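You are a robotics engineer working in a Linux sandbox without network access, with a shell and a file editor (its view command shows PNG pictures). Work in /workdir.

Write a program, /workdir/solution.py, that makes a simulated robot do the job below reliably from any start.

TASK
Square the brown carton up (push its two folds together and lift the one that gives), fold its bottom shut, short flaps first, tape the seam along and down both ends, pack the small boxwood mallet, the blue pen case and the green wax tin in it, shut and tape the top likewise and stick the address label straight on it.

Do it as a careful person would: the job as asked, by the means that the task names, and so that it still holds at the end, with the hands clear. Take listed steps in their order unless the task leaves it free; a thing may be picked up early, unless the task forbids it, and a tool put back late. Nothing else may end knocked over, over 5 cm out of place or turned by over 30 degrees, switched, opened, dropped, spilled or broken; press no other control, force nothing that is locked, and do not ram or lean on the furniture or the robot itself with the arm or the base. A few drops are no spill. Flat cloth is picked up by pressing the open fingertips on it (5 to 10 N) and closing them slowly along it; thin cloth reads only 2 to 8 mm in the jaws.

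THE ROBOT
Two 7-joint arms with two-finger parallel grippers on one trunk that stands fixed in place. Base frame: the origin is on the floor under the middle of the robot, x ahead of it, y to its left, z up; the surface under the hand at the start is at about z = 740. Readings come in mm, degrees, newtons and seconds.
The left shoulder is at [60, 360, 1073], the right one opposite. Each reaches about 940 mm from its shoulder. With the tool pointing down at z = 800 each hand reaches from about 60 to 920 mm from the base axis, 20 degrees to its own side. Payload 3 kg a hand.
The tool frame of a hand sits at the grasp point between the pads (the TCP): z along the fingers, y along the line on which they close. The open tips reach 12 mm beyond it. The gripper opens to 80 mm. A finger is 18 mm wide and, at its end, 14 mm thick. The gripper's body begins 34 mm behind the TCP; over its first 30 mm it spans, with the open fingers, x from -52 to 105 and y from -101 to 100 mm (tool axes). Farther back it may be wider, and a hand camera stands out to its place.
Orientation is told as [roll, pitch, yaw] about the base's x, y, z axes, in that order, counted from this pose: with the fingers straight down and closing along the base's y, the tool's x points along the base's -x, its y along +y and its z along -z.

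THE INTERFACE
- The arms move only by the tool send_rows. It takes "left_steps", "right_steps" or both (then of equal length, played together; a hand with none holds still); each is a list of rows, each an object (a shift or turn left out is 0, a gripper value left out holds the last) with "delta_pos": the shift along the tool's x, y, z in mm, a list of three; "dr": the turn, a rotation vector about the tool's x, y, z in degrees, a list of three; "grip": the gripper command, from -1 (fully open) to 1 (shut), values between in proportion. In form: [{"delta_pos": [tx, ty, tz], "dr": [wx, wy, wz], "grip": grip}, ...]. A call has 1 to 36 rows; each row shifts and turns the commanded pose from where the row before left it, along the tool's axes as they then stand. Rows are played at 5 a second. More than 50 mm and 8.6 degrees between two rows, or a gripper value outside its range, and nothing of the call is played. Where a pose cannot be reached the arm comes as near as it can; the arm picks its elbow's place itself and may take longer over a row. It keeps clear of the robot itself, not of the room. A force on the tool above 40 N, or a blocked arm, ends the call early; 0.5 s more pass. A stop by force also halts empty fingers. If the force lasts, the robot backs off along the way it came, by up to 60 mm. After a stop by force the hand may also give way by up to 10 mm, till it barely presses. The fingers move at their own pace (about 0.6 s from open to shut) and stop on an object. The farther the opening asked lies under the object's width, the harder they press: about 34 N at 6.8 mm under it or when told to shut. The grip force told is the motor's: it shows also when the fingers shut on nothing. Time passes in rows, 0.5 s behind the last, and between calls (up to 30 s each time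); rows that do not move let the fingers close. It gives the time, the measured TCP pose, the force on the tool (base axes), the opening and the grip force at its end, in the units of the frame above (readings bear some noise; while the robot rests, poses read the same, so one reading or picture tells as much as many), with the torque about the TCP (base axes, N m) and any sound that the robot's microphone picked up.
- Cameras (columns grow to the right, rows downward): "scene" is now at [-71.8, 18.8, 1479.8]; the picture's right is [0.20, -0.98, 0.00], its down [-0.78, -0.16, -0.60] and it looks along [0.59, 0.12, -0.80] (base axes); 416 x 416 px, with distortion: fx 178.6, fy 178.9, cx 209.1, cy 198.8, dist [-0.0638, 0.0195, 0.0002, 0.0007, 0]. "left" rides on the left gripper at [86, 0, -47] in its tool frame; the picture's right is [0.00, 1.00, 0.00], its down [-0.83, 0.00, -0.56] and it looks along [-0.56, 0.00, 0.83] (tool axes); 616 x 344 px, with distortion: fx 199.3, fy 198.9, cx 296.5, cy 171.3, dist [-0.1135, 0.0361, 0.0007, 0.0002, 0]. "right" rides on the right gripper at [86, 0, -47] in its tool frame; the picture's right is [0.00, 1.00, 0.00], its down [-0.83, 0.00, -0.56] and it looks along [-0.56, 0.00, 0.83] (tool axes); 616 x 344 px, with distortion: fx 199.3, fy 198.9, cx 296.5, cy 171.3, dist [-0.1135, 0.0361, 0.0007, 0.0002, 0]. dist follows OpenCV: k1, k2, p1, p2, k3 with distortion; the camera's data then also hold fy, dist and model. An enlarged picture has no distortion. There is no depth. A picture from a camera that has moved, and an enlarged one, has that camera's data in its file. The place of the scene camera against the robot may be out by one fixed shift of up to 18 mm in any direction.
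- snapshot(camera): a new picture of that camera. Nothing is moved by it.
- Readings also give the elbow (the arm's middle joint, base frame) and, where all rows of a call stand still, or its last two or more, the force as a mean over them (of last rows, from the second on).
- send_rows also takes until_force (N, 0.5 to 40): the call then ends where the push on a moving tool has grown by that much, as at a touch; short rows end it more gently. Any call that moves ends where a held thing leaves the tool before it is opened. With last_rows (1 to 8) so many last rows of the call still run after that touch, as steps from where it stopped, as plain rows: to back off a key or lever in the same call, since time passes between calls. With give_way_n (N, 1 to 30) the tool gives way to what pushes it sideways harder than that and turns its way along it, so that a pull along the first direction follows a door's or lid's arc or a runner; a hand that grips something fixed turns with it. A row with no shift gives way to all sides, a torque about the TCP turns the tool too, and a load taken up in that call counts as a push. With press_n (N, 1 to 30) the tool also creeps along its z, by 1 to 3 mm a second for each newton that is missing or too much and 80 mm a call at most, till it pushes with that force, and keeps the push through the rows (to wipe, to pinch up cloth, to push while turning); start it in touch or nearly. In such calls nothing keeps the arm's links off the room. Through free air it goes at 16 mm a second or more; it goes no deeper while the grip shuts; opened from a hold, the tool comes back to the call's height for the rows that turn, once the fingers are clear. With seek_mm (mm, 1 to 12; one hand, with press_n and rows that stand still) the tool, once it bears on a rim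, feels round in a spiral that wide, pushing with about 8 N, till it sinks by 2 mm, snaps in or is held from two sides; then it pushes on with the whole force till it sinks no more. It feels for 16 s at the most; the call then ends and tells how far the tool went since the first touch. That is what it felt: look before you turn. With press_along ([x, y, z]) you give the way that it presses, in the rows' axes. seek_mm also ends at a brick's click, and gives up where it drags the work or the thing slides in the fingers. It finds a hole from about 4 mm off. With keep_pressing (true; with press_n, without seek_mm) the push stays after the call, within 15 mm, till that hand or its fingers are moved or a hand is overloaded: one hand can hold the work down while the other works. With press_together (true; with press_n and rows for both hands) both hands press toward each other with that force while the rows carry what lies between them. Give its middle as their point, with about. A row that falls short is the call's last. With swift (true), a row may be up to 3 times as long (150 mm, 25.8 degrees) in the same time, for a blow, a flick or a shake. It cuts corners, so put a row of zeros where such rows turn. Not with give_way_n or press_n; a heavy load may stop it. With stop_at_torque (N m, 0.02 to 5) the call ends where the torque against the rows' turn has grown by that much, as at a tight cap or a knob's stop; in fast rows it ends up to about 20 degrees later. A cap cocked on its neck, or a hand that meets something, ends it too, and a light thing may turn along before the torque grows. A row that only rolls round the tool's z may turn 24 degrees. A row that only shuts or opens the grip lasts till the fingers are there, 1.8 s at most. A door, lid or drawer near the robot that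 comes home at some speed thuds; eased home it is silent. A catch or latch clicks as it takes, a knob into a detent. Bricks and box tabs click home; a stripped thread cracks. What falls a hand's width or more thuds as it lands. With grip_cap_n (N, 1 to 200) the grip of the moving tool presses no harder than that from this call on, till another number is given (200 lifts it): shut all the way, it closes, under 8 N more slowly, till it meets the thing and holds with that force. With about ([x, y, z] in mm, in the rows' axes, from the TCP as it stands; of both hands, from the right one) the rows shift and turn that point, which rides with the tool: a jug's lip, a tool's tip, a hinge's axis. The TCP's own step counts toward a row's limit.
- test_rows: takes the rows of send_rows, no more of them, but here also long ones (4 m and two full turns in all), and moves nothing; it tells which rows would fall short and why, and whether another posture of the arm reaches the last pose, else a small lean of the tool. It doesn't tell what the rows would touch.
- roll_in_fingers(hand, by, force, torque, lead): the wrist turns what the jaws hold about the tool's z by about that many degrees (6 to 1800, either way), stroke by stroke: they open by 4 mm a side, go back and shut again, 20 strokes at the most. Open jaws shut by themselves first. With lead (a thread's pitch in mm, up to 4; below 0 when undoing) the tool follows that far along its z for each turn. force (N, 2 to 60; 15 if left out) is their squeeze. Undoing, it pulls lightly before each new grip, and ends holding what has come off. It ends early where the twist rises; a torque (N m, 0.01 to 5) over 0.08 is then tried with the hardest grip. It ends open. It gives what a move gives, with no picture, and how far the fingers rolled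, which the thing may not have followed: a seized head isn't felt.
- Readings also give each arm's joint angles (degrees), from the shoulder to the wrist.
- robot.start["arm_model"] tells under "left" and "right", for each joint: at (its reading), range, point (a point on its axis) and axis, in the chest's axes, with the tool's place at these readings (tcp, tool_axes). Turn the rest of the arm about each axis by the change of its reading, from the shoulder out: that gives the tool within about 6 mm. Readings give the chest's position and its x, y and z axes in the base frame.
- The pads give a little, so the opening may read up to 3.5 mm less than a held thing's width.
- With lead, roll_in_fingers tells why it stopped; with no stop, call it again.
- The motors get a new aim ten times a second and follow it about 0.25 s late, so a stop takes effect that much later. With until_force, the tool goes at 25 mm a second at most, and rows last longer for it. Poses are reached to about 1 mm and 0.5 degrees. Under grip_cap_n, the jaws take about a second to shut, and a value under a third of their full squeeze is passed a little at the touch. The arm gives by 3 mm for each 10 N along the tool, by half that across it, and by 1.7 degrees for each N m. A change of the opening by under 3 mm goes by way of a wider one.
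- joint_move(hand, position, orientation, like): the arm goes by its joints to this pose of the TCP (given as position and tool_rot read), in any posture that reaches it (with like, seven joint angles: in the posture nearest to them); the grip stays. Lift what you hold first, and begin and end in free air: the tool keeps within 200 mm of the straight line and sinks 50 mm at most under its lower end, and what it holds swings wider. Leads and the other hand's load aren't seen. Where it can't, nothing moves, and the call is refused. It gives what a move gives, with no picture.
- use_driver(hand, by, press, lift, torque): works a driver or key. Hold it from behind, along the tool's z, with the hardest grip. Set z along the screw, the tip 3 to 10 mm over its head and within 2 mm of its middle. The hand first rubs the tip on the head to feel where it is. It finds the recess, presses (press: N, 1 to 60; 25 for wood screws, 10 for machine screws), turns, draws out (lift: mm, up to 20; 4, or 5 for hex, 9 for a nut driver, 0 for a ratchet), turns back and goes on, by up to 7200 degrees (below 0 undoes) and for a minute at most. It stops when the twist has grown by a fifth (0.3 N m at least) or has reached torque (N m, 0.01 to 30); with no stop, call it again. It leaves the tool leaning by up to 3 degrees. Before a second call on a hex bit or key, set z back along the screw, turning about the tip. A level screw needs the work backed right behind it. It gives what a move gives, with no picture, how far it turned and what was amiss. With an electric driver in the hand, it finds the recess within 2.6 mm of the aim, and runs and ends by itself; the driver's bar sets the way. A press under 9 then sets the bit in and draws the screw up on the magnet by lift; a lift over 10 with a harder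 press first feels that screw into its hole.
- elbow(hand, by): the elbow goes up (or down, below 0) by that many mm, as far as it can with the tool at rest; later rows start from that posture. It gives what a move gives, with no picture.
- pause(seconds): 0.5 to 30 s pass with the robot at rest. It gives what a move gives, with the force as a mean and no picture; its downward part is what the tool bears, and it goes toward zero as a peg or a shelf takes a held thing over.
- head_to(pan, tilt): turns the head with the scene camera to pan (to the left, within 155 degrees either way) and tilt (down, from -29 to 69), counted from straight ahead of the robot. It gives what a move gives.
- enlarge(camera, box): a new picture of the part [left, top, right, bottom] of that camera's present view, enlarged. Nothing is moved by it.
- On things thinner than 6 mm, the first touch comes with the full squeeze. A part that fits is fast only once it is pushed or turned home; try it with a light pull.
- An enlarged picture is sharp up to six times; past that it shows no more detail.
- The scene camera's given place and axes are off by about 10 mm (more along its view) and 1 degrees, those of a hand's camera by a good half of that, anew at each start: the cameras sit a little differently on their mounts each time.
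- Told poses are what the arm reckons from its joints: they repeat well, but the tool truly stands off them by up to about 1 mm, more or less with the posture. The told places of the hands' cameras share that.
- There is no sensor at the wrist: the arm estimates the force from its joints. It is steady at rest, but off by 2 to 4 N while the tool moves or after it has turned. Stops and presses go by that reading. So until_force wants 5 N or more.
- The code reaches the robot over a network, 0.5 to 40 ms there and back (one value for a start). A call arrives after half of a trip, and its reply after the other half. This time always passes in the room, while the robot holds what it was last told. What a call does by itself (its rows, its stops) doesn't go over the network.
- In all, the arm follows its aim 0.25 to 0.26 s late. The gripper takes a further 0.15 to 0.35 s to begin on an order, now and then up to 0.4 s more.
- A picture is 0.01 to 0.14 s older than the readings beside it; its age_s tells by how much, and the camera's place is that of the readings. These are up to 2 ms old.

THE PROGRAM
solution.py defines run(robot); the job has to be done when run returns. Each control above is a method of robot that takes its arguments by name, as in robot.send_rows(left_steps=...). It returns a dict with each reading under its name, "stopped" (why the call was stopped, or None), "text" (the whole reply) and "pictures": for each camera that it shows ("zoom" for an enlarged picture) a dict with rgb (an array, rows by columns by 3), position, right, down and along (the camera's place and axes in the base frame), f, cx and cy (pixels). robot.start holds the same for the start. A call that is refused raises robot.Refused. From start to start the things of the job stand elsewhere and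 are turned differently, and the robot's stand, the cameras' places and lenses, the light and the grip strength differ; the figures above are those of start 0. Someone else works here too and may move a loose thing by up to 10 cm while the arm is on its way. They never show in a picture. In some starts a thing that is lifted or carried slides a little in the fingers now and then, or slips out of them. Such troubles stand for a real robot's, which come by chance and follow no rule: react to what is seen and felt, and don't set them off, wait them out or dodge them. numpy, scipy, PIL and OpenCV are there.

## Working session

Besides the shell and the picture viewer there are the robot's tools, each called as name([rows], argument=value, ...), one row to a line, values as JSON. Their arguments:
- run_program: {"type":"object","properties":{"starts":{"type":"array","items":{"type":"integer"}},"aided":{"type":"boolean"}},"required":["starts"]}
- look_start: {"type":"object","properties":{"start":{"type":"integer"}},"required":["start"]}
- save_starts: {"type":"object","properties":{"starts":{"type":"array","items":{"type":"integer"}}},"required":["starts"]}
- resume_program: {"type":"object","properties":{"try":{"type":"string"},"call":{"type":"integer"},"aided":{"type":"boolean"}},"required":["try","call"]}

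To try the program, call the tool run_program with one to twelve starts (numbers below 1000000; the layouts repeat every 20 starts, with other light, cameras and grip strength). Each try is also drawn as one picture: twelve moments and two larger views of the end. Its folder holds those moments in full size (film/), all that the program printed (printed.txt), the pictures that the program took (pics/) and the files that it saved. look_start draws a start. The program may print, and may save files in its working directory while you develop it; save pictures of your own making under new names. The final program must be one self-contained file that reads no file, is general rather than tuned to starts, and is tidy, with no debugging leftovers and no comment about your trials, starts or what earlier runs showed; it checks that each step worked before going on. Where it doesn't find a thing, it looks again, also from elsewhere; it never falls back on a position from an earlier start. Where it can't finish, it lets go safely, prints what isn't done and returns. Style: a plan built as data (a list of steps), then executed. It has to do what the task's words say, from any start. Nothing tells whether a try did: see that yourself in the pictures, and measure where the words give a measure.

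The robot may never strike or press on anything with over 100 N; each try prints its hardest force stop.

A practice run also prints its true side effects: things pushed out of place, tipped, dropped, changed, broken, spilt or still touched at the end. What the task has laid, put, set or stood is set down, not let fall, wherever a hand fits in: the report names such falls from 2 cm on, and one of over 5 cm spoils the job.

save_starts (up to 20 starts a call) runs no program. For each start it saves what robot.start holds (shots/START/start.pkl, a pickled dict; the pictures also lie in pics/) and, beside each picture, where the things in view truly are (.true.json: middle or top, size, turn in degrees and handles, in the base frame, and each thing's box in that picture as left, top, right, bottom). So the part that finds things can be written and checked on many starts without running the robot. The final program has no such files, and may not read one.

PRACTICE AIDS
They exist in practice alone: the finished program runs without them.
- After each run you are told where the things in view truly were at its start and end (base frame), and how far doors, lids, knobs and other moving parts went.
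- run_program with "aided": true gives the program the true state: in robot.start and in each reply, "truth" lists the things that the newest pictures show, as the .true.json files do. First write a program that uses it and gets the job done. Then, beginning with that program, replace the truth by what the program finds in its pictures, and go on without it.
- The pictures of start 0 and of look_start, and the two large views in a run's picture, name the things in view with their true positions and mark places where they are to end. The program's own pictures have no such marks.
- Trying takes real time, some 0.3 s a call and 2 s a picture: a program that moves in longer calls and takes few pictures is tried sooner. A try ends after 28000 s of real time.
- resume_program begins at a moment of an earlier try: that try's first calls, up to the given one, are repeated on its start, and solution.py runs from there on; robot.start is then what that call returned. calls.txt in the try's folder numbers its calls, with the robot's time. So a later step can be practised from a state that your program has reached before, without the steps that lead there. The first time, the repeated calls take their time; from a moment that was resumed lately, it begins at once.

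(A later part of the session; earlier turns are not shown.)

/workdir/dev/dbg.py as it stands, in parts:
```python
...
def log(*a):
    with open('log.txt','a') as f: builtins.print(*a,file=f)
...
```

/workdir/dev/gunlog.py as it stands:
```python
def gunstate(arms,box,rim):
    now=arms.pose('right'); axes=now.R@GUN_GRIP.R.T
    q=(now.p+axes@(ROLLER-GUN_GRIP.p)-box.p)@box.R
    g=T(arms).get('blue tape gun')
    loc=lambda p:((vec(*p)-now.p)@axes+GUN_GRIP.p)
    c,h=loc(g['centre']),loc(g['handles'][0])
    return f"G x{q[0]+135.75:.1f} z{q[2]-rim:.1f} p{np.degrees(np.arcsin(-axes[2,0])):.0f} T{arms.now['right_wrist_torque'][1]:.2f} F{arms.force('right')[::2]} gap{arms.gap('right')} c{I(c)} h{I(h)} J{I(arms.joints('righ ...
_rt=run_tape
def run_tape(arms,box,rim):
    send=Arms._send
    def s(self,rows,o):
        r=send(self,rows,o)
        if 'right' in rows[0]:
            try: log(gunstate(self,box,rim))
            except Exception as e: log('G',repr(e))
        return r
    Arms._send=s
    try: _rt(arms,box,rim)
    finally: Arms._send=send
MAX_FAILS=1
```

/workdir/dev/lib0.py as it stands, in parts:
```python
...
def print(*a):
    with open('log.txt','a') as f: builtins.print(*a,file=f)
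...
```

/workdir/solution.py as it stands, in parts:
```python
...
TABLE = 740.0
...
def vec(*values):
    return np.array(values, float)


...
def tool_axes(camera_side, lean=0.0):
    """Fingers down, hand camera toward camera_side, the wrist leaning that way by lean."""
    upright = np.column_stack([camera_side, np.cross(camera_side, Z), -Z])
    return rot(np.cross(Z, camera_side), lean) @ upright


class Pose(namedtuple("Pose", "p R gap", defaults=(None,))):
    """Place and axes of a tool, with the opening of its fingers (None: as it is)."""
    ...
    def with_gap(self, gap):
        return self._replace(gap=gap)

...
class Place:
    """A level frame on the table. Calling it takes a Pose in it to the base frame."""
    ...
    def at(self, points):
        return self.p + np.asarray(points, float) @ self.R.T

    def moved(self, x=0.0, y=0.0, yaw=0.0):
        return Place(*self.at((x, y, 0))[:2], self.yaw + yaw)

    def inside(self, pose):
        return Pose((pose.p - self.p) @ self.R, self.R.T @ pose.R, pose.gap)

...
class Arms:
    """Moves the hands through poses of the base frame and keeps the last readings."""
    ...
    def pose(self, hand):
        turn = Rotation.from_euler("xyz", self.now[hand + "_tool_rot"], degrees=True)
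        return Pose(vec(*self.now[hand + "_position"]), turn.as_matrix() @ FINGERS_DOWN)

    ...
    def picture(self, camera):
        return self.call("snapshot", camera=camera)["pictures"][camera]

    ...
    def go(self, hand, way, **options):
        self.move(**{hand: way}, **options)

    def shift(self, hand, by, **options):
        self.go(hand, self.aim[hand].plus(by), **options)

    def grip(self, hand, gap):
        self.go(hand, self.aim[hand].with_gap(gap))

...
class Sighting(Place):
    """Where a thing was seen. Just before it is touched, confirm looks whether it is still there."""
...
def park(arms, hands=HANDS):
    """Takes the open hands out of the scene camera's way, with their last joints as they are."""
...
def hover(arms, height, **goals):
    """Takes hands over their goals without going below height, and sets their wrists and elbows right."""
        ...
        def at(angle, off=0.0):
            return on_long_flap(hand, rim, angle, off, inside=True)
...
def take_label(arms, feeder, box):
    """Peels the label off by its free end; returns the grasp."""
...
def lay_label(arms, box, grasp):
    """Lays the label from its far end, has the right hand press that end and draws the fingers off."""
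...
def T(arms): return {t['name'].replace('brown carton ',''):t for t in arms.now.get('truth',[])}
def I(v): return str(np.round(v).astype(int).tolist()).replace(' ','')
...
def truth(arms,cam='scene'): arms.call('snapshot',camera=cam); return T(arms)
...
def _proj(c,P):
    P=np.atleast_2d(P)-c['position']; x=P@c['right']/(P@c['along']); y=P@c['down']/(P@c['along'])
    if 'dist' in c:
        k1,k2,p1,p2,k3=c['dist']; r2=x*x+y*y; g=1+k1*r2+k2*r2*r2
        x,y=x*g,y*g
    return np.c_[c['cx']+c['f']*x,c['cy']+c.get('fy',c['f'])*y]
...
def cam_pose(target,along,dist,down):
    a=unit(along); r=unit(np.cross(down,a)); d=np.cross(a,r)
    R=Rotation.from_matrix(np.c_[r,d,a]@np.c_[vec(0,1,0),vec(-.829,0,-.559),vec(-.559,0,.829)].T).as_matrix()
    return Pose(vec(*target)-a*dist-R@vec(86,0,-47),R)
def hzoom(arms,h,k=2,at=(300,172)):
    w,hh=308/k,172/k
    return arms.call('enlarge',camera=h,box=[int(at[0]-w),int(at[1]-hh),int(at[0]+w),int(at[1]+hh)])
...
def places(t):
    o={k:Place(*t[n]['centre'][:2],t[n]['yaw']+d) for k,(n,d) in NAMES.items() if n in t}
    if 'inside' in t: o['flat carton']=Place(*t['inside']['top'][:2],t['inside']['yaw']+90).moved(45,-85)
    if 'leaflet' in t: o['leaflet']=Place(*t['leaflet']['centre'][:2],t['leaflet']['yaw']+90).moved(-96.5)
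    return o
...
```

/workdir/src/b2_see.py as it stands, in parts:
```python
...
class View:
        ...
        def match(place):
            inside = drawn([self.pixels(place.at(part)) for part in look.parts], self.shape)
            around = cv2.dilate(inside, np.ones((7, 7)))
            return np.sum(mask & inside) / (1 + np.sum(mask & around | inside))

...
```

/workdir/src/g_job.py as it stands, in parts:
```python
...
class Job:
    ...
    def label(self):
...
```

View /workdir/view/a.png

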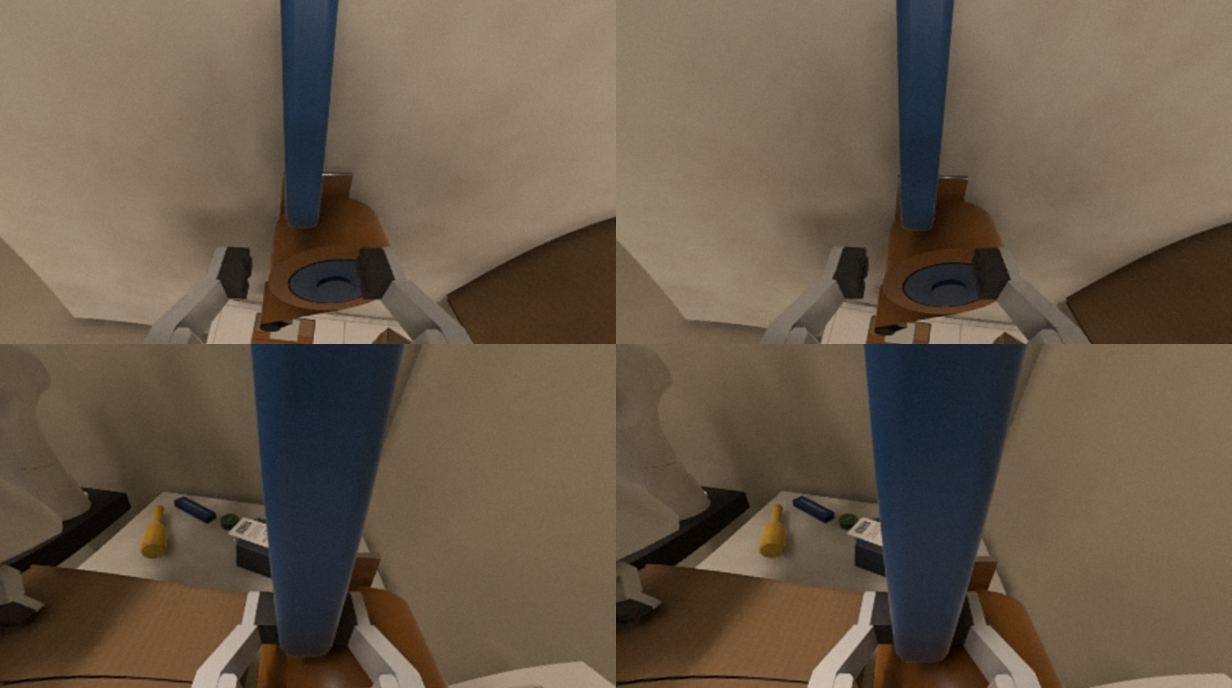

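```bash
cd /workdir; for d in runs/078_* runs/083_* runs/086_*; do echo -n "${d#runs/} drops $(grep -c '^[0-9].*right hand): the held thing left' $d/log.txt) thud $(grep -c 'heard.*thud' $d/log.txt) rip $(grep -c 'heard.*rip' $d/log.txt); "; done | fold -w 200; echo; grep -h '^[0-9].*right hand): the held thing left' runs/078_*/log.txt runs/08[36]_*/log.txt | sed 's/ [a-z][a-z]:-\?[0-9]*//g; s/stopped.*one//; s/C\[.*t90//' | cut -c1-120; ls runs/086_start23/film
```

```text
078_start10 drops 0 thud 0 rip 0; 078_start11 drops 0 thud 0 rip 7; 078_start12 drops 0 thud 0 rip 0; 078_start15 drops 1 thud 1 rip 0; 078_start17 drops 0 thud 0 rip 14; 078_start19 drops 0 thud 0 ri
p 26; 078_start3 drops 0 thud 0 rip 8; 078_start4 drops 0 thud 0 rip 29; 078_start6 drops 0 thud 0 rip 18; 078_start9 drops 0 thud 0 rip 0; 083_start20 drops 1 thud 1 rip 7; 083_start21 drops 0 thud 0
 rip 14; 083_start22 drops 0 thud 0 rip 12; 083_start25 drops 0 thud 0 rip 40; 083_start27 drops 0 thud 0 rip 30; 083_start28 drops 2 thud 1 rip 39; 083_start29 drops 0 thud 0 rip 15; 083_start31 drop
s 2 thud 0 rip 15; 083_start33 drops 0 thud 0 rip 12; 083_start34 drops 0 thud 0 rip 14; 083_start36 drops 0 thud 0 rip 15; 083_start38 drops 1 thud 0 rip 14; 086_start20 drops 0 thud 0 rip 18; 086_st
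art21 drops 0 thud 0 rip 14; 086_start23 drops 1 thud 0 rip 0; 086_start24 drops 0 thud 0 rip 14; 086_start25 drops 0 thud 0 rip 13; 086_start26 drops 0 thud 1 rip 15; 086_start27 drops 1 thud 0 rip 7
; 086_start30 drops 0 thud 1 rip 15; 086_start32 drops 0 thud 0 rip 13; 086_start35 drops 1 thud 1 rip 13; 086_start37 drops 0 thud 0 rip 14; 086_start39 drops 0 thud 0 rip 14; 
361 tape_seam t664 lF[7,-2,8] r[423,-391,950] F[1,0,0] g0  heard: thud / 
176 tape_seam t400 r[465,-259,1126] F[0,2,1] g0  heard: thud / 
477 set_gun_down t940 r[408,-373,832] F[0,2,0] g0 heard: thud / 
512 hover t1006 r[391,-332,844] F[0,0,0] g0 
567 tape_seam t1082 r[445,-427,903] F[0,0,0] g0 
624 tape_seam t1188 r[430,-232,1052] F[0,4,1] g0 
180 tape_seam t353 r[546,-340,885] F[-1,1,-2] g0  
206 tape_seam t460 lF[1,0,8] r[540,-423,899] F[0,-1,1] g0  
182 tape_seam t352 lF[2,0,9] r[495,-348,912] F[-2,0,0] g0  
497 set_gun_down t936 r[405,-408,940] F[0,1,-1] g0 
00_0s.png
01_22s.png
02_70s.png
03_102s.png
04_162s.png
05_206s.png
06_269s.png
07_337s.png
08_422s.png
09_529s.png
10_658s.png
11_815s.png
```

```bash
cd /workdir; dev/resume 086_start23 'tape the bottom' 'tape the bottom' dev/gunlog.py; f() { sed 's/ [a-z][a-z]:-\?[0-9]*//g' runs/$1/log.txt | grep -v " hover \| swing \| feel\|states\|let_go" ; }; f 086_start26 | awk '/== stick the label/{f=1} f' | cut -c1-150 | grep -v press_label; f 086_start30 | grep -A1 -B3 "^FAIL stick" | cut -c1-250
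```

```text
call 187
== stick the label on
  seen box (552,-3,8) 0.90 moved [0.9,0.1,-0.1] err [0.1,-0.5,0.5]
  label [3.9,18.7,-0.0] 0.29
  seen feeder (736,172,-18) 0.96 moved [-0.0,0.0,0.0] err [-2.5,-0.4,0.2]
653 take_label t1238 l[660,196,869] F[4,-4,1] g36 
  confirm label [168.5,158.5,17.8] 0.33
FAIL stick the label on Failed('it is no longer where it was seen') ['label:1926', 'take_label:1389', 'confirm:688']
  seen box (551,-4,8) 0.90 moved [-1.0,-0.1,0.0] err [-0.9,-0.6,0.6]
  label [5.1,18.8,-0.0] 0.25
  seen feeder (736,172,-18) 0.96 moved [0.0,-0.0,0.0] err [-2.4,-0.4,0.3]
665 take_label t1257 l[659,196,869] F[3,-4,2] g36 
  confirm label [0.0,0.0,0.0] 0.00
667 take_label t1258 l[659,196,825] F[3,-5,2] g36 
668 take_label t1262 l[684,188,829] F[-5,0,15] g0 
669 take_label t1265 l[678,190,900] F[4,-4,0] g0 
670 take_label t1267 l[659,196,979] F[5,-3,1] g0 
671 lay_label t1270 l[524,36,936] F[4,-4,1] g0 
  confirm taped card [2.8,-0.1,-0.2] 0.39
673 lay_label t1274 l[505,34,887] F[6,-3,1] g0 C[538,83,792]y8t90 
675 lay_label t1278 r[592,44,867] F[1,-4,-1] g24 
676 lay_label t1280 lF[4,-4,2] r[592,45,860] F[-4,-6,11] g24 
677 lay_label t1282 l[506,34,887] F[7,-2,0] g14 rF[-3,-6,11] 
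678 lay_label t1284 l[481,30,889] F[6,-3,0] g14 rF[-4,-4,9] C[528,84,792]y7t90 
679 lay_label t1285 l[462,88,920] F[3,-3,0] g14 rF[-4,-5,9] 
680 lay_label t1286 r[592,45,867] F[0,-5,0] g24 
681 lay_label t1288 r[609,-112,929] F[0,-5,-2] g24 
  seen box (540,-2,7) 0.89 moved [-10.7,2.0,-0.2] err [0.4,-0.6,0.4]
  label [9.5,19.5,-0.0] 0.23
FAIL stick the label on Failed('the label does not lie straight on the carton') ['label:1933']
  seen box (540,-2,7) 0.89 moved [0.1,-0.1,-0.0] err [0.4,-0.7,0.3]
  label [10.2,19.3,-0.2] 0.27
FAIL stick the label on Failed('the feeder is nowhere to be seen') ['label:1926', 'locate:1631', 'search:1643']
564 lay_label t1049 l[488,100,920] F[2,-1,2] g14 rF[0,-3,9] 
565 lay_label t1050 r[619,41,867] F[3,1,-1] g24 
566 lay_label t1051 r[636,-119,930] F[2,-1,0] g24 
FAIL stick the label on Refused('row 1 steps farther than a row can; nothing moved') ['label:1927', 'bring_to_box:1899', 'park:719', 'hover:785', 'try_move:245', '_send:272', 'call:2009', 'call:214', 'call:67', '_answer:53']
  seen box (570,-2,-0) 0.89 moved [-2.0,0.7,0.1] err [-1.1,-1.2,-0.2]
```

```bash
cd /workdir; python3 - <<'E'
import json,re,numpy as np
for s in (26,25,39):
    R=[json.loads(l) for l in open(f'/workdir/runs/086_start{s}/replies.jsonl')]
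    ns=[int(l.split()[0]) for l in open(f'/workdir/runs/086_start{s}/log.txt') if re.match(r'\d+ (take|lay)_label',l)][-13:-1]
    print(s)
    for n in ns:
        r=R[n-1]; t={x['name']:x for x in r['truth']}; L=t.get('address label')
        print(n,np.round(r['left_position']).astype(int),r['left_wrist_force'],r['left_finger_gap'],r['left_finger_force'],L and (np.round(L['centre']).astype(int).tolist(),round(L['yaw']),round(L['tilt'])),r['right_wrist_force'],r['tail'].split('\n')[1:2])
E
for d in runs/078_* runs/083_* runs/086_*; do grep -A30 "lay_label" $d/log.txt | grep -m2 "seen box\|  label" | sed 's/.*moved//; s/err.*//' | tr '\n' ' '; done
```

```text
26
667 [659 196 825] [3.3, -4.8, 1.8] 35.6 0.0 ([738, 172, 815], -108, 0) [-0.8, -3.9, -1.0] ['stops so far: 1, the hardest at 42 N']
668 [684 188 829] [-4.8, 0.3, 15.0] 0.0 32.0 ([739, 172, 817], -108, 0) [0.4, -5.1, -1.5] ['stops so far: 1, the hardest at 42 N']
669 [678 190 900] [4.4, -3.8, 0.0] 0.0 31.4 ([721, 177, 855], -109, 46) [0.1, -4.4, -1.5] ['stops so far: 1, the hardest at 42 N']
670 [659 196 979] [4.8, -2.7, 1.3] 0.0 32.1 ([701, 182, 934], -109, 46) [-0.5, -4.7, -0.7] ['stops so far: 1, the hardest at 42 N']
671 [524  36 936] [4.3, -4.1, 1.4] 0.0 31.3 ([568, 42, 890], -84, 48) [0.5, -5.1, -2.5] ['stops so far: 1, the hardest at 42 N']
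673 [505  34 887] [5.5, -2.6, 1.3] 0.0 31.6 ([557, 40, 863], -83, 7) [0.1, -3.5, -2.6] ['stops so far: 1, the hardest at 42 N']
675 [505  34 887] [4.2, -3.7, 1.3] 0.0 31.6 ([557, 40, 862], -83, 5) [0.8, -4.0, -0.6] ['stops so far: 1, the hardest at 42 N']
676 [505  33 887] [4.2, -4.2, 1.5] 0.0 32.1 ([556, 40, 862], -83, 8) [-3.6, -6.4, 10.9] ['stops so far: 1, the hardest at 42 N']
677 [506  34 887] [7.4, -1.8, 0.3] 13.8 0.0 ([553, 40, 859], -83, 4) [-2.9, -5.5, 10.7] ['stops so far: 1, the hardest at 42 N']
678 [481  30 889] [6.4, -2.6, 0.2] 13.8 0.2 ([528, 37, 860], -83, 4) [-3.7, -4.2, 8.6] ['stops so far: 1, the hardest at 42 N']
679 [462  88 920] [3.1, -3.3, -0.4] 14.0 0.0 ([505, 93, 875], -83, 32) [-3.9, -5.0, 9.4] ['stops so far: 1, the hardest at 42 N']
680 [463  87 920] [3.2, -3.4, 0.3] 14.0 0.0 ([505, 93, 875], -83, 32) [0.0, -5.3, -0.4] ['stops so far: 1, the hardest at 42 N']
25
616 [662 180 824] [-0.6, 2.6, 2.5] 35.6 0.0 ([742, 199, 815], -77, 0) [1.7, -1.3, 0.4] []
617 [690 187 829] [-3.7, 4.0, 13.9] 4.0 19.1 ([743, 199, 822], -77, 0) [0.4, -1.4, 0.0] []
618 [682 185 899] [-0.8, 3.1, 1.1] 0.4 20.7 ([722, 194, 860], -77, 46) [2.5, -0.5, 0.6] []
619 [662 179 979] [-0.9, 2.4, 1.3] 0.4 20.4 ([703, 189, 940], -77, 46) [1.9, -2.0, 0.4] []
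620 [531  17 936] [-0.3, 2.2, 1.7] 0.4 19.8 ([572, 21, 896], -83, 47) [2.9, -2.4, 0.4] []
622 [512  14 887] [-0.9, 3.2, 2.5] 0.4 20.0 ([562, 19, 866], -84, 18) [1.2, -0.2, 0.5] []
624 [512  14 887] [-0.9, 1.8, 1.9] 0.4 19.9 ([562, 19, 866], -84, 17) [2.4, -0.3, 0.9] []
625 [512  14 887] [0.3, 0.8, 0.8] 0.4 19.6 ([561, 19, 866], -84, 18) [-3.9, -3.8, 16.8] []
626 [512  14 887] [-1.4, 0.6, 0.2] 14.4 0.1 ([559, 19, 864], -84, 25) [-3.1, -4.0, 16.4] []
627 [487  11 889] [0.0, 2.2, 1.3] 14.4 0.0 ([554, 18, 847], -84, 6) [-4.0, -4.0, 16.2] []
628 [469  69 919] [-0.8, 1.7, 1.0] 14.4 0.0 ([554, 18, 846], -84, 5) [-2.4, -3.1, 14.3] []
629 [470  69 919] [-0.7, 2.5, 2.3] 14.4 0.1 ([554, 18, 845], -84, 0) [1.3, -0.2, 0.2] []
39
445 [616 107 824] [3.2, 2.1, -2.9] 36.4 0.1 ([696, 108, 815], -89, 0) [0.6, 0.3, -0.7] []
446 [646 107 833] [3.7, 3.2, 14.8] 0.3 43.5 ([699, 108, 825], -89, 1) [-0.3, 0.5, -1.6] []
447 [636 107 900] [4.2, 2.9, -5.1] 0.3 42.4 ([675, 108, 862], -90, 46) [0.3, 0.5, -1.5] []
448 [615 107 979] [3.5, 1.0, -3.7] 0.3 43.0 ([655, 107, 941], -90, 47) [-0.3, 0.3, -0.9] []
449 [544 -32 936] [2.5, 2.6, -3.6] 0.3 43.0 ([584, -27, 898], -84, 47) [-0.6, 1.1, -1.3] []
451 [526 -34 887] [2.9, 2.1, -2.8] 0.3 43.2 ([574, -29, 867], -84, 20) [-1.5, 0.3, -1.4] []
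453 [526 -34 887] [3.5, 1.7, -3.2] 0.3 43.0 ([574, -29, 867], -84, 22) [-0.5, 0.4, -1.5] []
454 [526 -34 887] [4.9, 1.5, -3.9] 0.3 42.6 ([574, -29, 867], -84, 22) [-6.3, -2.6, 12.4] []
455 [525 -34 887] [3.3, 2.2, -3.4] 14.3 0.1 ([571, -29, 864], -84, 22) [-6.1, -2.5, 11.2] []
456 [501 -36 889] [4.6, 0.3, -3.4] 14.3 0.1 ([566, -29, 846], -84, 4) [-5.6, -2.7, 11.4] []
457 [482  21 919] [3.5, 0.7, -3.6] 14.3 0.1 ([566, -29, 846], -84, 4) [-5.9, -3.9, 12.1] []
458 [484  21 918] [2.6, 1.5, -3.1] 14.3 0.1 ([566, -29, 845], -84, 0) [-1.4, 0.9, -2.2] []
 [0.2,1.6,0.0]    label [1.7,0.9,-0.1] 1.00  [3.4,-9.1,-2.2]    label [-2.6,9.6,2.2] 0.69  [0.3,0.6,0.0]    label [-2.5,1.2,-0.5] 0.73  [-0.2,0.7,0.3]    label [-0.9,0.8,-0.5] 0.73  [0.2,0.4,0.1]    label [-2.3,-1.2,-0.6] 0.74  [0.0,0.4,0.2]    label [1.0,-0.7,0.0] 0.74  [-0.0,0.0,0.0]    label [-0.3,-0.9,-0.3] 0.90  [-1.7,0.8,0.1]    label [5.9,0.7,0.1] 0.75  [-0.3,0.5,0.1]    label [-0.9,-1.4,-0.5] 1.00  [-0.6,0.0,0.1]    label [2.3,-0.7,0.1] 0.79  [0.2,0.2,-0.0]    label [-1.7,0.1,0.1] 0.81  [0.6,0.1,-0.0]    label [0.4,-0.6,0.1] 0.82  [-0.9,0.5,0.1]    label [1.1,0.5,-0.3] 0.75  [0.6,1.3,0.1]    label [1.1,-1.9,-1.0] 0.90  [-10.7,2.0,-0.2]    label [9.5,19.5,-0.0] 0.23  [-2.0,0.7,0.1]    label [1.2,0.2,-0.6] 0.76  [-0.3,0.3,0.1]    label [1.6,-2.6,-0.2] 0.96  [-0.4,0.4,0.1]    label [2.0,-1.7,-0.3] 0.81  [-0.0,-0.1,-0.0]    label [-1.8,-0.4,0.2] 1.00  [1.2,0.9,0.0]    label [-0.6,0.2,-0.4] 0.97 
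```

```bash
cd /workdir; cp solution.py /tmp/sol23.py; cat > dev/t_label.py <<'E'
TOP=11.0
def _run(robot):
    arms=Arms(robot); park(arms); P=places(truth(arms)); feeder=P['feeder']; box=Place(P['flat carton'].x,P['flat carton'].y+60)
    arms.go('left',arms.aim['left'].with_gap(0),dwell=4); F=arms.now['left_finger_force']; arms.grip('left',80)
    off={775:-3,771:-6,751:4,831:0}[min((775,771,751,831),key=lambda x:abs(x-feeder.x)+(100 if (x==771)!=(abs(feeder.y-237)<10) else 0))]
    log('off',off,F)
    grasp=take_label(arms,Sighting(feeder.moved(off),None,None),box)
    cam=cam_pose(box.at((10,43,45)),(0,1,-0.45),230,(0,0,-1)).with_gap(80); cam=box(Pose(vec(10,-130,70),tool_axes(-Y,40),80))
    hover(arms,260,right=cam); arms.go('right',cam)
    ims=[]; go=Arms.go
    def shot():
        c=arms.picture('right'); x,y=_proj(c,box.at((10,43,55)))[0]; x=np.clip(x,104,512); y=np.clip(y,58,286)
        ims.append(cv2.resize(hzoom(arms,'right',3,(x,y))['pictures']['zoom']['rgb'][...,::-1],(400,224)))
        L=T(arms).get('address label'); log('   L',I((L['centre']-box.p)@box.R),round(L['tilt']),I(box.inside(arms.pose('left')).p)) if L else 0
    def g(self,hand,way,**o):
        if hand=='left' and len(ims)<4:
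            for p in ([way] if isinstance(way,Pose) else way):
                go(self,hand,p,**o)
                if p.p[2]<TABLE+TOP+110: shot()
        else: go(self,hand,way,**o)
    Arms.go=g
    lay_label(arms,Sighting(box,None,None),grasp); Arms.go=go
    arms.shift('left',100*Z); hover(arms,200,right=cam); arms.go('right',cam); shot()
    cv2.imwrite('label.png',np.hstack(ims))
E
dev/mk dev/t_label.py
```

```text
(no output)
```

run_program(starts=[4,14,9], aided=true)

```text
start 4: the program ran to its end; ended at 46 s after 30 calls; force stops 0; side effects: order label is still touched; picture: runs/087_start4/film.png
truly, at the start (base frame, mm): small boxwood mallet middle [491.0, 283.0, 765.0], turned -1.0 degrees; brown carton inside top [580.0, -44.0, 828.0], turned -84.0 degrees; blue pen case middle [682.0, 275.0, 752.0], turned -80.0 degrees; green wax tin middle [583.0, 259.0, 752.0], turned 130.0 degrees; address label middle [775.0, 293.0, 815.0], turned -102.0 degrees; brown carton left bottom flap middle [531.0, -14.0, 749.0], turned to 0.0 degrees (shut 90.0, open 0.0); brown carton front bottom flap middle [531.0, -50.0, 742.0], turned to 0.0 degrees (shut 90.0, open 0.0); brown carton left wall middle [620.0, -5.0, 749.0], turned to 2.0 degrees (shut 90.0, open 0.0); brown carton back bottom flap middle [549.0, -219.0, 752.0], turned to 0.0 degrees (shut 90.0, open 0.0); brown carton back wall middle [642.0, -209.0, 752.0], turned to 178.0 degrees (shut 90.0, open 0.0); brown carton left top flap middle [710.0, 5.0, 749.0], turned to 0.0 degrees (shut 90.0, open 0.0); brown carton back top flap middle [735.0, -199.0, 752.0], turned to 0.0 degrees (shut 90.0, open 0.0); label feeder middle [801.0, 287.0, 777.0], turned -102.0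 degrees
truly, at the end (base frame, mm): small boxwood mallet middle [491.0, 283.0, 765.0], turned -1.0 degrees; brown carton inside top [578.0, -44.0, 828.0], turned -84.0 degrees; blue pen case middle [682.0, 275.0, 752.0], turned -80.0 degrees; green wax tin middle [583.0, 259.0, 752.0], turned 130.0 degrees; address label middle [645.0, -21.0, 771.0], turned -90.0 degrees; brown carton left wall middle [618.0, -5.0, 749.0], turned to 2.0 degrees (shut 90.0, open 0.0); brown carton left bottom flap middle [529.0, -14.0, 749.0], turned to 0.0 degrees (shut 90.0, open 0.0); brown carton front bottom flap middle [529.0, -49.0, 742.0], turned to 0.0 degrees (shut 90.0, open 0.0); brown carton left top flap middle [708.0, 4.0, 749.0], turned to 0.0 degrees (shut 90.0, open 0.0); brown carton front top flap middle [715.0, -30.0, 742.0], turned to 0.0 degrees (shut 90.0, open 0.0); brown carton back wall middle [639.0, -209.0, 752.0], turned to 178.0 degrees (shut 90.0, open 0.0); brown carton back bottom flap middle [546.0, -218.0, 752.0], turned to 0.0 degrees (shut 90.0, open 0.0); brown carton back top flap middle [733.0, -199.0, 752.0], turned to 0.0 degrees (shut 90.0, open 0.0); label feeder middle [801.0, 287.0, 777.0], turned -102.0 degrees; leaflet middle [1010.0, -200.0, 873.0], turned -87.0 degrees; blue tape gun middle [696.0, -427.0, 769.0], turned 12.0 degrees
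truly, parts that move: brown carton left bottom flap turns from 90 (shut) to 0 (open) degrees: 0 at the start, 0 to 0 on the way, 0 at the end; brown carton front bottom flap turns from 90 (shut) to 0 (open) degrees: 0 at the start, 0 to 0 on the way, 0 at the end; brown carton left wall turns from 90 (shut) to 0 (open) degrees: 2 at the start, 2 to 2 on the way, 2 at the end; brown carton back bottom flap turns from 90 (shut) to 0 (open) degrees: 0 at the start, 0 to 0 on the way, 0 at the end; brown carton back wall turns from 90 (shut) to 0 (open) degrees: 178 at the start, 178 to 178 on the way, 178 at the end; brown carton left top flap turns from 90 (shut) to 0 (open) degrees: 0 at the start, 0 to 0 on the way, 0 at the end; brown carton back top flap turns from 90 (shut) to 0 (open) degrees: 0 at the start, 0 to 0 on the way, 0 at the end; brown carton front top flap turns from 90 (shut) to 0 (open) degrees: 0 at the start, 0 to 0 on the way, 0 at the end

start 14: the program ran to its end; ended at 48 s after 30 calls; force stops 0; side effects: order label is still touched; picture: runs/087_start14/film.png
truly, at the start (base frame, mm): brown carton middle [610.0, -5.0, 742.0], turned -90.0 degrees; small boxwood mallet middle [499.0, 253.0, 765.0], turned 0.0 degrees; brown carton inside top [565.0, -5.0, 828.0], turned -90.0 degrees; blue pen case middle [633.0, 305.0, 752.0], turned -24.0 degrees; green wax tin middle [627.0, 183.0, 752.0], turned -28.0 degrees; address label middle [770.0, 235.0, 815.0], turned -90.0 degrees; brown carton front bottom flap middle [516.0, -5.0, 742.0], turned to 0.0 degrees (shut 90.0, open 0.0); brown carton back bottom flap middle [516.0, -175.0, 752.0], turned to 0.0 degrees (shut 90.0, open 0.0); brown carton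 left bottom flap middle [520.0, 30.0, 749.0], turned to 0.0 degrees (shut 90.0, open 0.0); brown carton back wall middle [610.0, -175.0, 752.0], turned to 178.0 degrees (shut 90.0, open 0.0); brown carton left wall middle [610.0, 30.0, 749.0], turned to 2.0 degrees (shut 90.0, open 0.0); brown carton front top flap middle [704.0, -5.0, 742.0], turned to 0.0 degrees (shut 90.0, open 0.0); brown carton left top flap middle [700.0, 30.0, 749.0], turned to 0.0 degrees (shut 90.0, open 0.0); brown carton back top flap middle [704.0, -175.0, 752.0], turned to 0.0 degrees (shut 90.0, open 0.0); blue tape gun middle [619.0, -416.0, 769.0], turned 10.0 degrees
truly, at the end (base frame, mm): brown carton middle [609.0, -5.0, 742.0], turned -90.0 degrees; small boxwood mallet middle [499.0, 253.0, 765.0], turned 0.0 degrees; brown carton inside top [564.0, -5.0, 828.0], turned -90.0 degrees; blue pen case middle [633.0, 305.0, 752.0], turned -24.0 degrees; green wax tin middle [655.0, 181.0, 752.0], turned -29.0 degrees; address label middle [621.0, 14.0, 770.0], turned -90.0 degrees; brown carton left wall middle [609.0, 30.0, 749.0], turned to 2.0 degrees (shut 90.0, open 0.0); brown carton left bottom flap middle [519.0, 30.0, 749.0], turned to 0.0 degrees (shut 90.0, open 0.0); brown carton front bottom flap middle [515.0, -5.0, 742.0], turned to 0.0 degrees (shut 90.0, open 0.0); brown carton left top flap middle [699.0, 30.0, 749.0], turned to 0.0 degrees (shut 90.0, open 0.0); brown carton front top flap middle [702.0, -5.0, 742.0], turned to 0.0 degrees (shut 90.0, open 0.0); brown carton back wall middle [609.0, -175.0, 752.0], turned to 178.0 degrees (shut 90.0, open 0.0); brown carton back bottom flap middle [515.0, -175.0, 752.0], turned to 0.0 degrees (shut 90.0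, open 0.0); brown carton back top flap middle [703.0, -175.0, 752.0], turned to 0.0 degrees (shut 90.0, open 0.0); label feeder middle [796.0, 235.0, 777.0], turned -90.0 degrees; blue tape gun middle [619.0, -416.0, 769.0], turned 10.0 degrees
truly, parts that move: brown carton front bottom flap turns from 90 (shut) to 0 (open) degrees: 0 at the start, 0 to 0 on the way, 0 at the end; brown carton back bottom flap turns from 90 (shut) to 0 (open) degrees: 0 at the start, 0 to 0 on the way, 0 at the end; brown carton left bottom flap turns from 90 (shut) to 0 (open) degrees: 0 at the start, 0 to 0 on the way, 0 at the end; brown carton back wall turns from 90 (shut) to 0 (open) degrees: 178 at the start, 178 to 178 on the way, 178 at the end; brown carton left wall turns from 90 (shut) to 0 (open) degrees: 2 at the start, 2 to 2 on the way, 2 at the end; brown carton front top flap turns from 90 (shut) to 0 (open) degrees: 0 at the start, 0 to 0 on the way, 0 at the end; brown carton left top flap turns from 90 (shut) to 0 (open) degrees: 0 at the start, 0 to 0 on the way, 0 at the end; brown carton back top flap turns from 90 (shut) to 0 (open) degrees: 0 at the start, 0 to 0 on the way, 0 at the end

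start 9: the program ran to its end; ended at 62 s after 43 calls; force stops 0; side effects: none; picture: runs/087_start9/film.png
truly, at the start (base frame, mm): brown carton middle [556.0, -30.0, 742.0], turned -75.0 degrees; small boxwood mallet middle [493.0, 267.0, 765.0], turned 9.0 degrees; brown carton inside top [513.0, -42.0, 828.0], turned -75.0 degrees; blue pen case middle [651.0, 303.0, 752.0], turned -86.0 degrees; green wax tin middle [608.0, 169.0, 752.0], turned 84.0 degrees; address label middle [751.0, 279.0, 815.0], turned -61.0 degrees; brown carton left bottom flap middle [460.0, -20.0, 749.0], turned to 0.0 degrees (shut 90.0, open 0.0); brown carton front bottom flap middle [465.0, -55.0, 742.0], turned to 0.0 degrees (shut 90.0, open 0.0); brown carton left wall middle [547.0, 4.0, 749.0], turned to 2.0 degrees (shut 90.0, open 0.0); brown carton back bottom flap middle [510.0, -219.0, 752.0], turned to 0.0 degrees (shut 90.0, open 0.0); brown carton back wall middle [600.0, -194.0, 752.0], turned to 178.0 degrees (shut 90.0, open 0.0); brown carton left top flap middle [633.0, 27.0, 749.0], turned to 0.0 degrees (shut 90.0, open 0.0); brown carton front top flap middle [646.0, -6.0, 742.0], turned to 0.0 degrees (shut 90.0, open 0.0); brown carton back top flap middle [691.0, -170.0, 752.0], turned to 0.0 degrees (shut 90.0, open 0.0)
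truly, at the end (base frame, mm): brown carton middle [555.0, -31.0, 742.0], turned -75.0 degrees; small boxwood mallet middle [493.0, 267.0, 765.0], turned 9.0 degrees; brown carton inside top [512.0, -42.0, 828.0], turned -75.0 degrees; blue pen case middle [651.0, 303.0, 752.0], turned -86.0 degrees; green wax tin middle [620.0, 167.0, 752.0], turned 110.0 degrees; address label middle [572.0, -9.0, 751.0], turned -91.0 degrees; brown carton back wall middle [600.0, -194.0, 752.0], turned to 178.0 degrees (shut 90.0, open 0.0); brown carton back bottom flap middle [510.0, -219.0, 752.0], turned to 0.0 degrees (shut 90.0, open 0.0); brown carton back top flap middle [691.0, -169.0, 752.0], turned to 0.0 degrees (shut 90.0, open 0.0); brown carton front bottom flap middle [465.0, -56.0, 742.0], turned to 0.0 degrees (shut 90.0, open 0.0); brown carton left wall middle [546.0, 3.0, 749.0], turned to 2.0 degrees (shut 90.0, open 0.0); brown carton left bottom flap middle [459.0, -21.0, 749.0], turned to 0.0 degrees (shut 90.0, open 0.0); brown carton front top flap middle [646.0, -6.0, 742.0], turned to 0.0 degrees (shut 90.0, open 0.0); brown carton left top flap middle [633.0, 27.0, 748.0], turned to 0.3 degrees (shut 90.0, open 0.0); blue tape gun middle [695.0, -416.0, 769.0], turned 29.0 degrees; label feeder middle [773.0, 291.0, 777.0], turned -61.0 degrees
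truly, parts that move: brown carton left bottom flap turns from 90 (shut) to 0 (open) degrees: 0 at the start, 0 to 0 on the way, 0 at the end; brown carton front bottom flap turns from 90 (shut) to 0 (open) degrees: 0 at the start, 0 to 0 on the way, 0 at the end; brown carton left wall turns from 90 (shut) to 0 (open) degrees: 2 at the start, 2 to 2 on the way, 2 at the end; brown carton back bottom flap turns from 90 (shut) to 0 (open) degrees: 0 at the start, 0 to 0 on the way, 0 at the end; brown carton back wall turns from 90 (shut) to 0 (open) degrees: 178 at the start, 178 to 178 on the way, 178 at the end; brown carton left top flap turns from 90 (shut) to 0 (open) degrees: 0 at the start, 0 to 0.3 on the way, 0.3 at the end; brown carton front top flap turns from 90 (shut) to 0 (open) degrees: 0 at the start, 0 to 0 on the way, 0 at the end; brown carton back top flap turns from 90 (shut) to 0 (open) degrees: 0 at the start, 0 to 0 on the way, 0 at the end
```

```bash
cd /workdir; for s in 4 14 9; do grep "^off\|   L\|FAIL" runs/087_start$s/log.txt | tr '\n' ' '; echo; done; python3 -c "
import cv2,numpy as np
cv2.imwrite('view/a.png',np.vstack([cv2.imread(f'runs/087_start{s}/label.png') for s in (4,14,9)]))"
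```

```text
off -3 20.8    L [22,44,61] 48 [-23,43,104]    L [24,44,49] 43 [-23,42,89]    L [20,44,40] 30 [-33,43,72]    L [10,43,31] 11 [-41,42,55] FAIL crash Failed('the right hand fell 119 mm short') ['_run:2152', 'lay_label:1412', 'g:2150', 'go:289', 'move:286'] 
off -6 22.0    L [22,45,60] 48 [-23,44,103]    L [25,45,48] 42 [-24,43,88]    L [20,44,39] 29 [-33,43,71]    L [11,44,30] 11 [-41,43,54] FAIL crash Failed('the right hand fell 95 mm short') ['_run:2152', 'lay_label:1412', 'g:2150', 'go:289', 'move:286'] 
off 4 20.1    L [13,43,67] 48 [-23,43,103]    L [13,43,52] 47 [-24,44,88]    L [9,43,43] 34 [-33,43,71]    L [3,43,35] 22 [-42,43,54]    L [-6,43,11] 2 [-83,104,185] [ WARN:0@0.010] global loadsave.cpp:275 findDecoder imread_('runs/087_start4/label.png'): can't open/read file: check file path/integrity
[ WARN:0@0.010] global loadsave.cpp:275 findDecoder imread_('runs/087_start14/label.png'): can't open/read file: check file path/integrity
Traceback (most recent call last):
  File "<string>", line 3, in <module>
    cv2.imwrite('view/a.png',np.vstack([cv2.imread(f'runs/087_start{s}/label.png') for s in (4,14,9)]))
                             ~~~~~~~~~^^^^^^^^^^^^^^^^^^^^^^^^^^^^^^^^^^^^^^^^^^^^^^^^^^^^^^^^^^^^^^^^
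ValueError: all the input arrays must have same number of dimensions, but the array at index 0 has 2 dimension(s) and the array at index 2 has 3 dimension(s)
```

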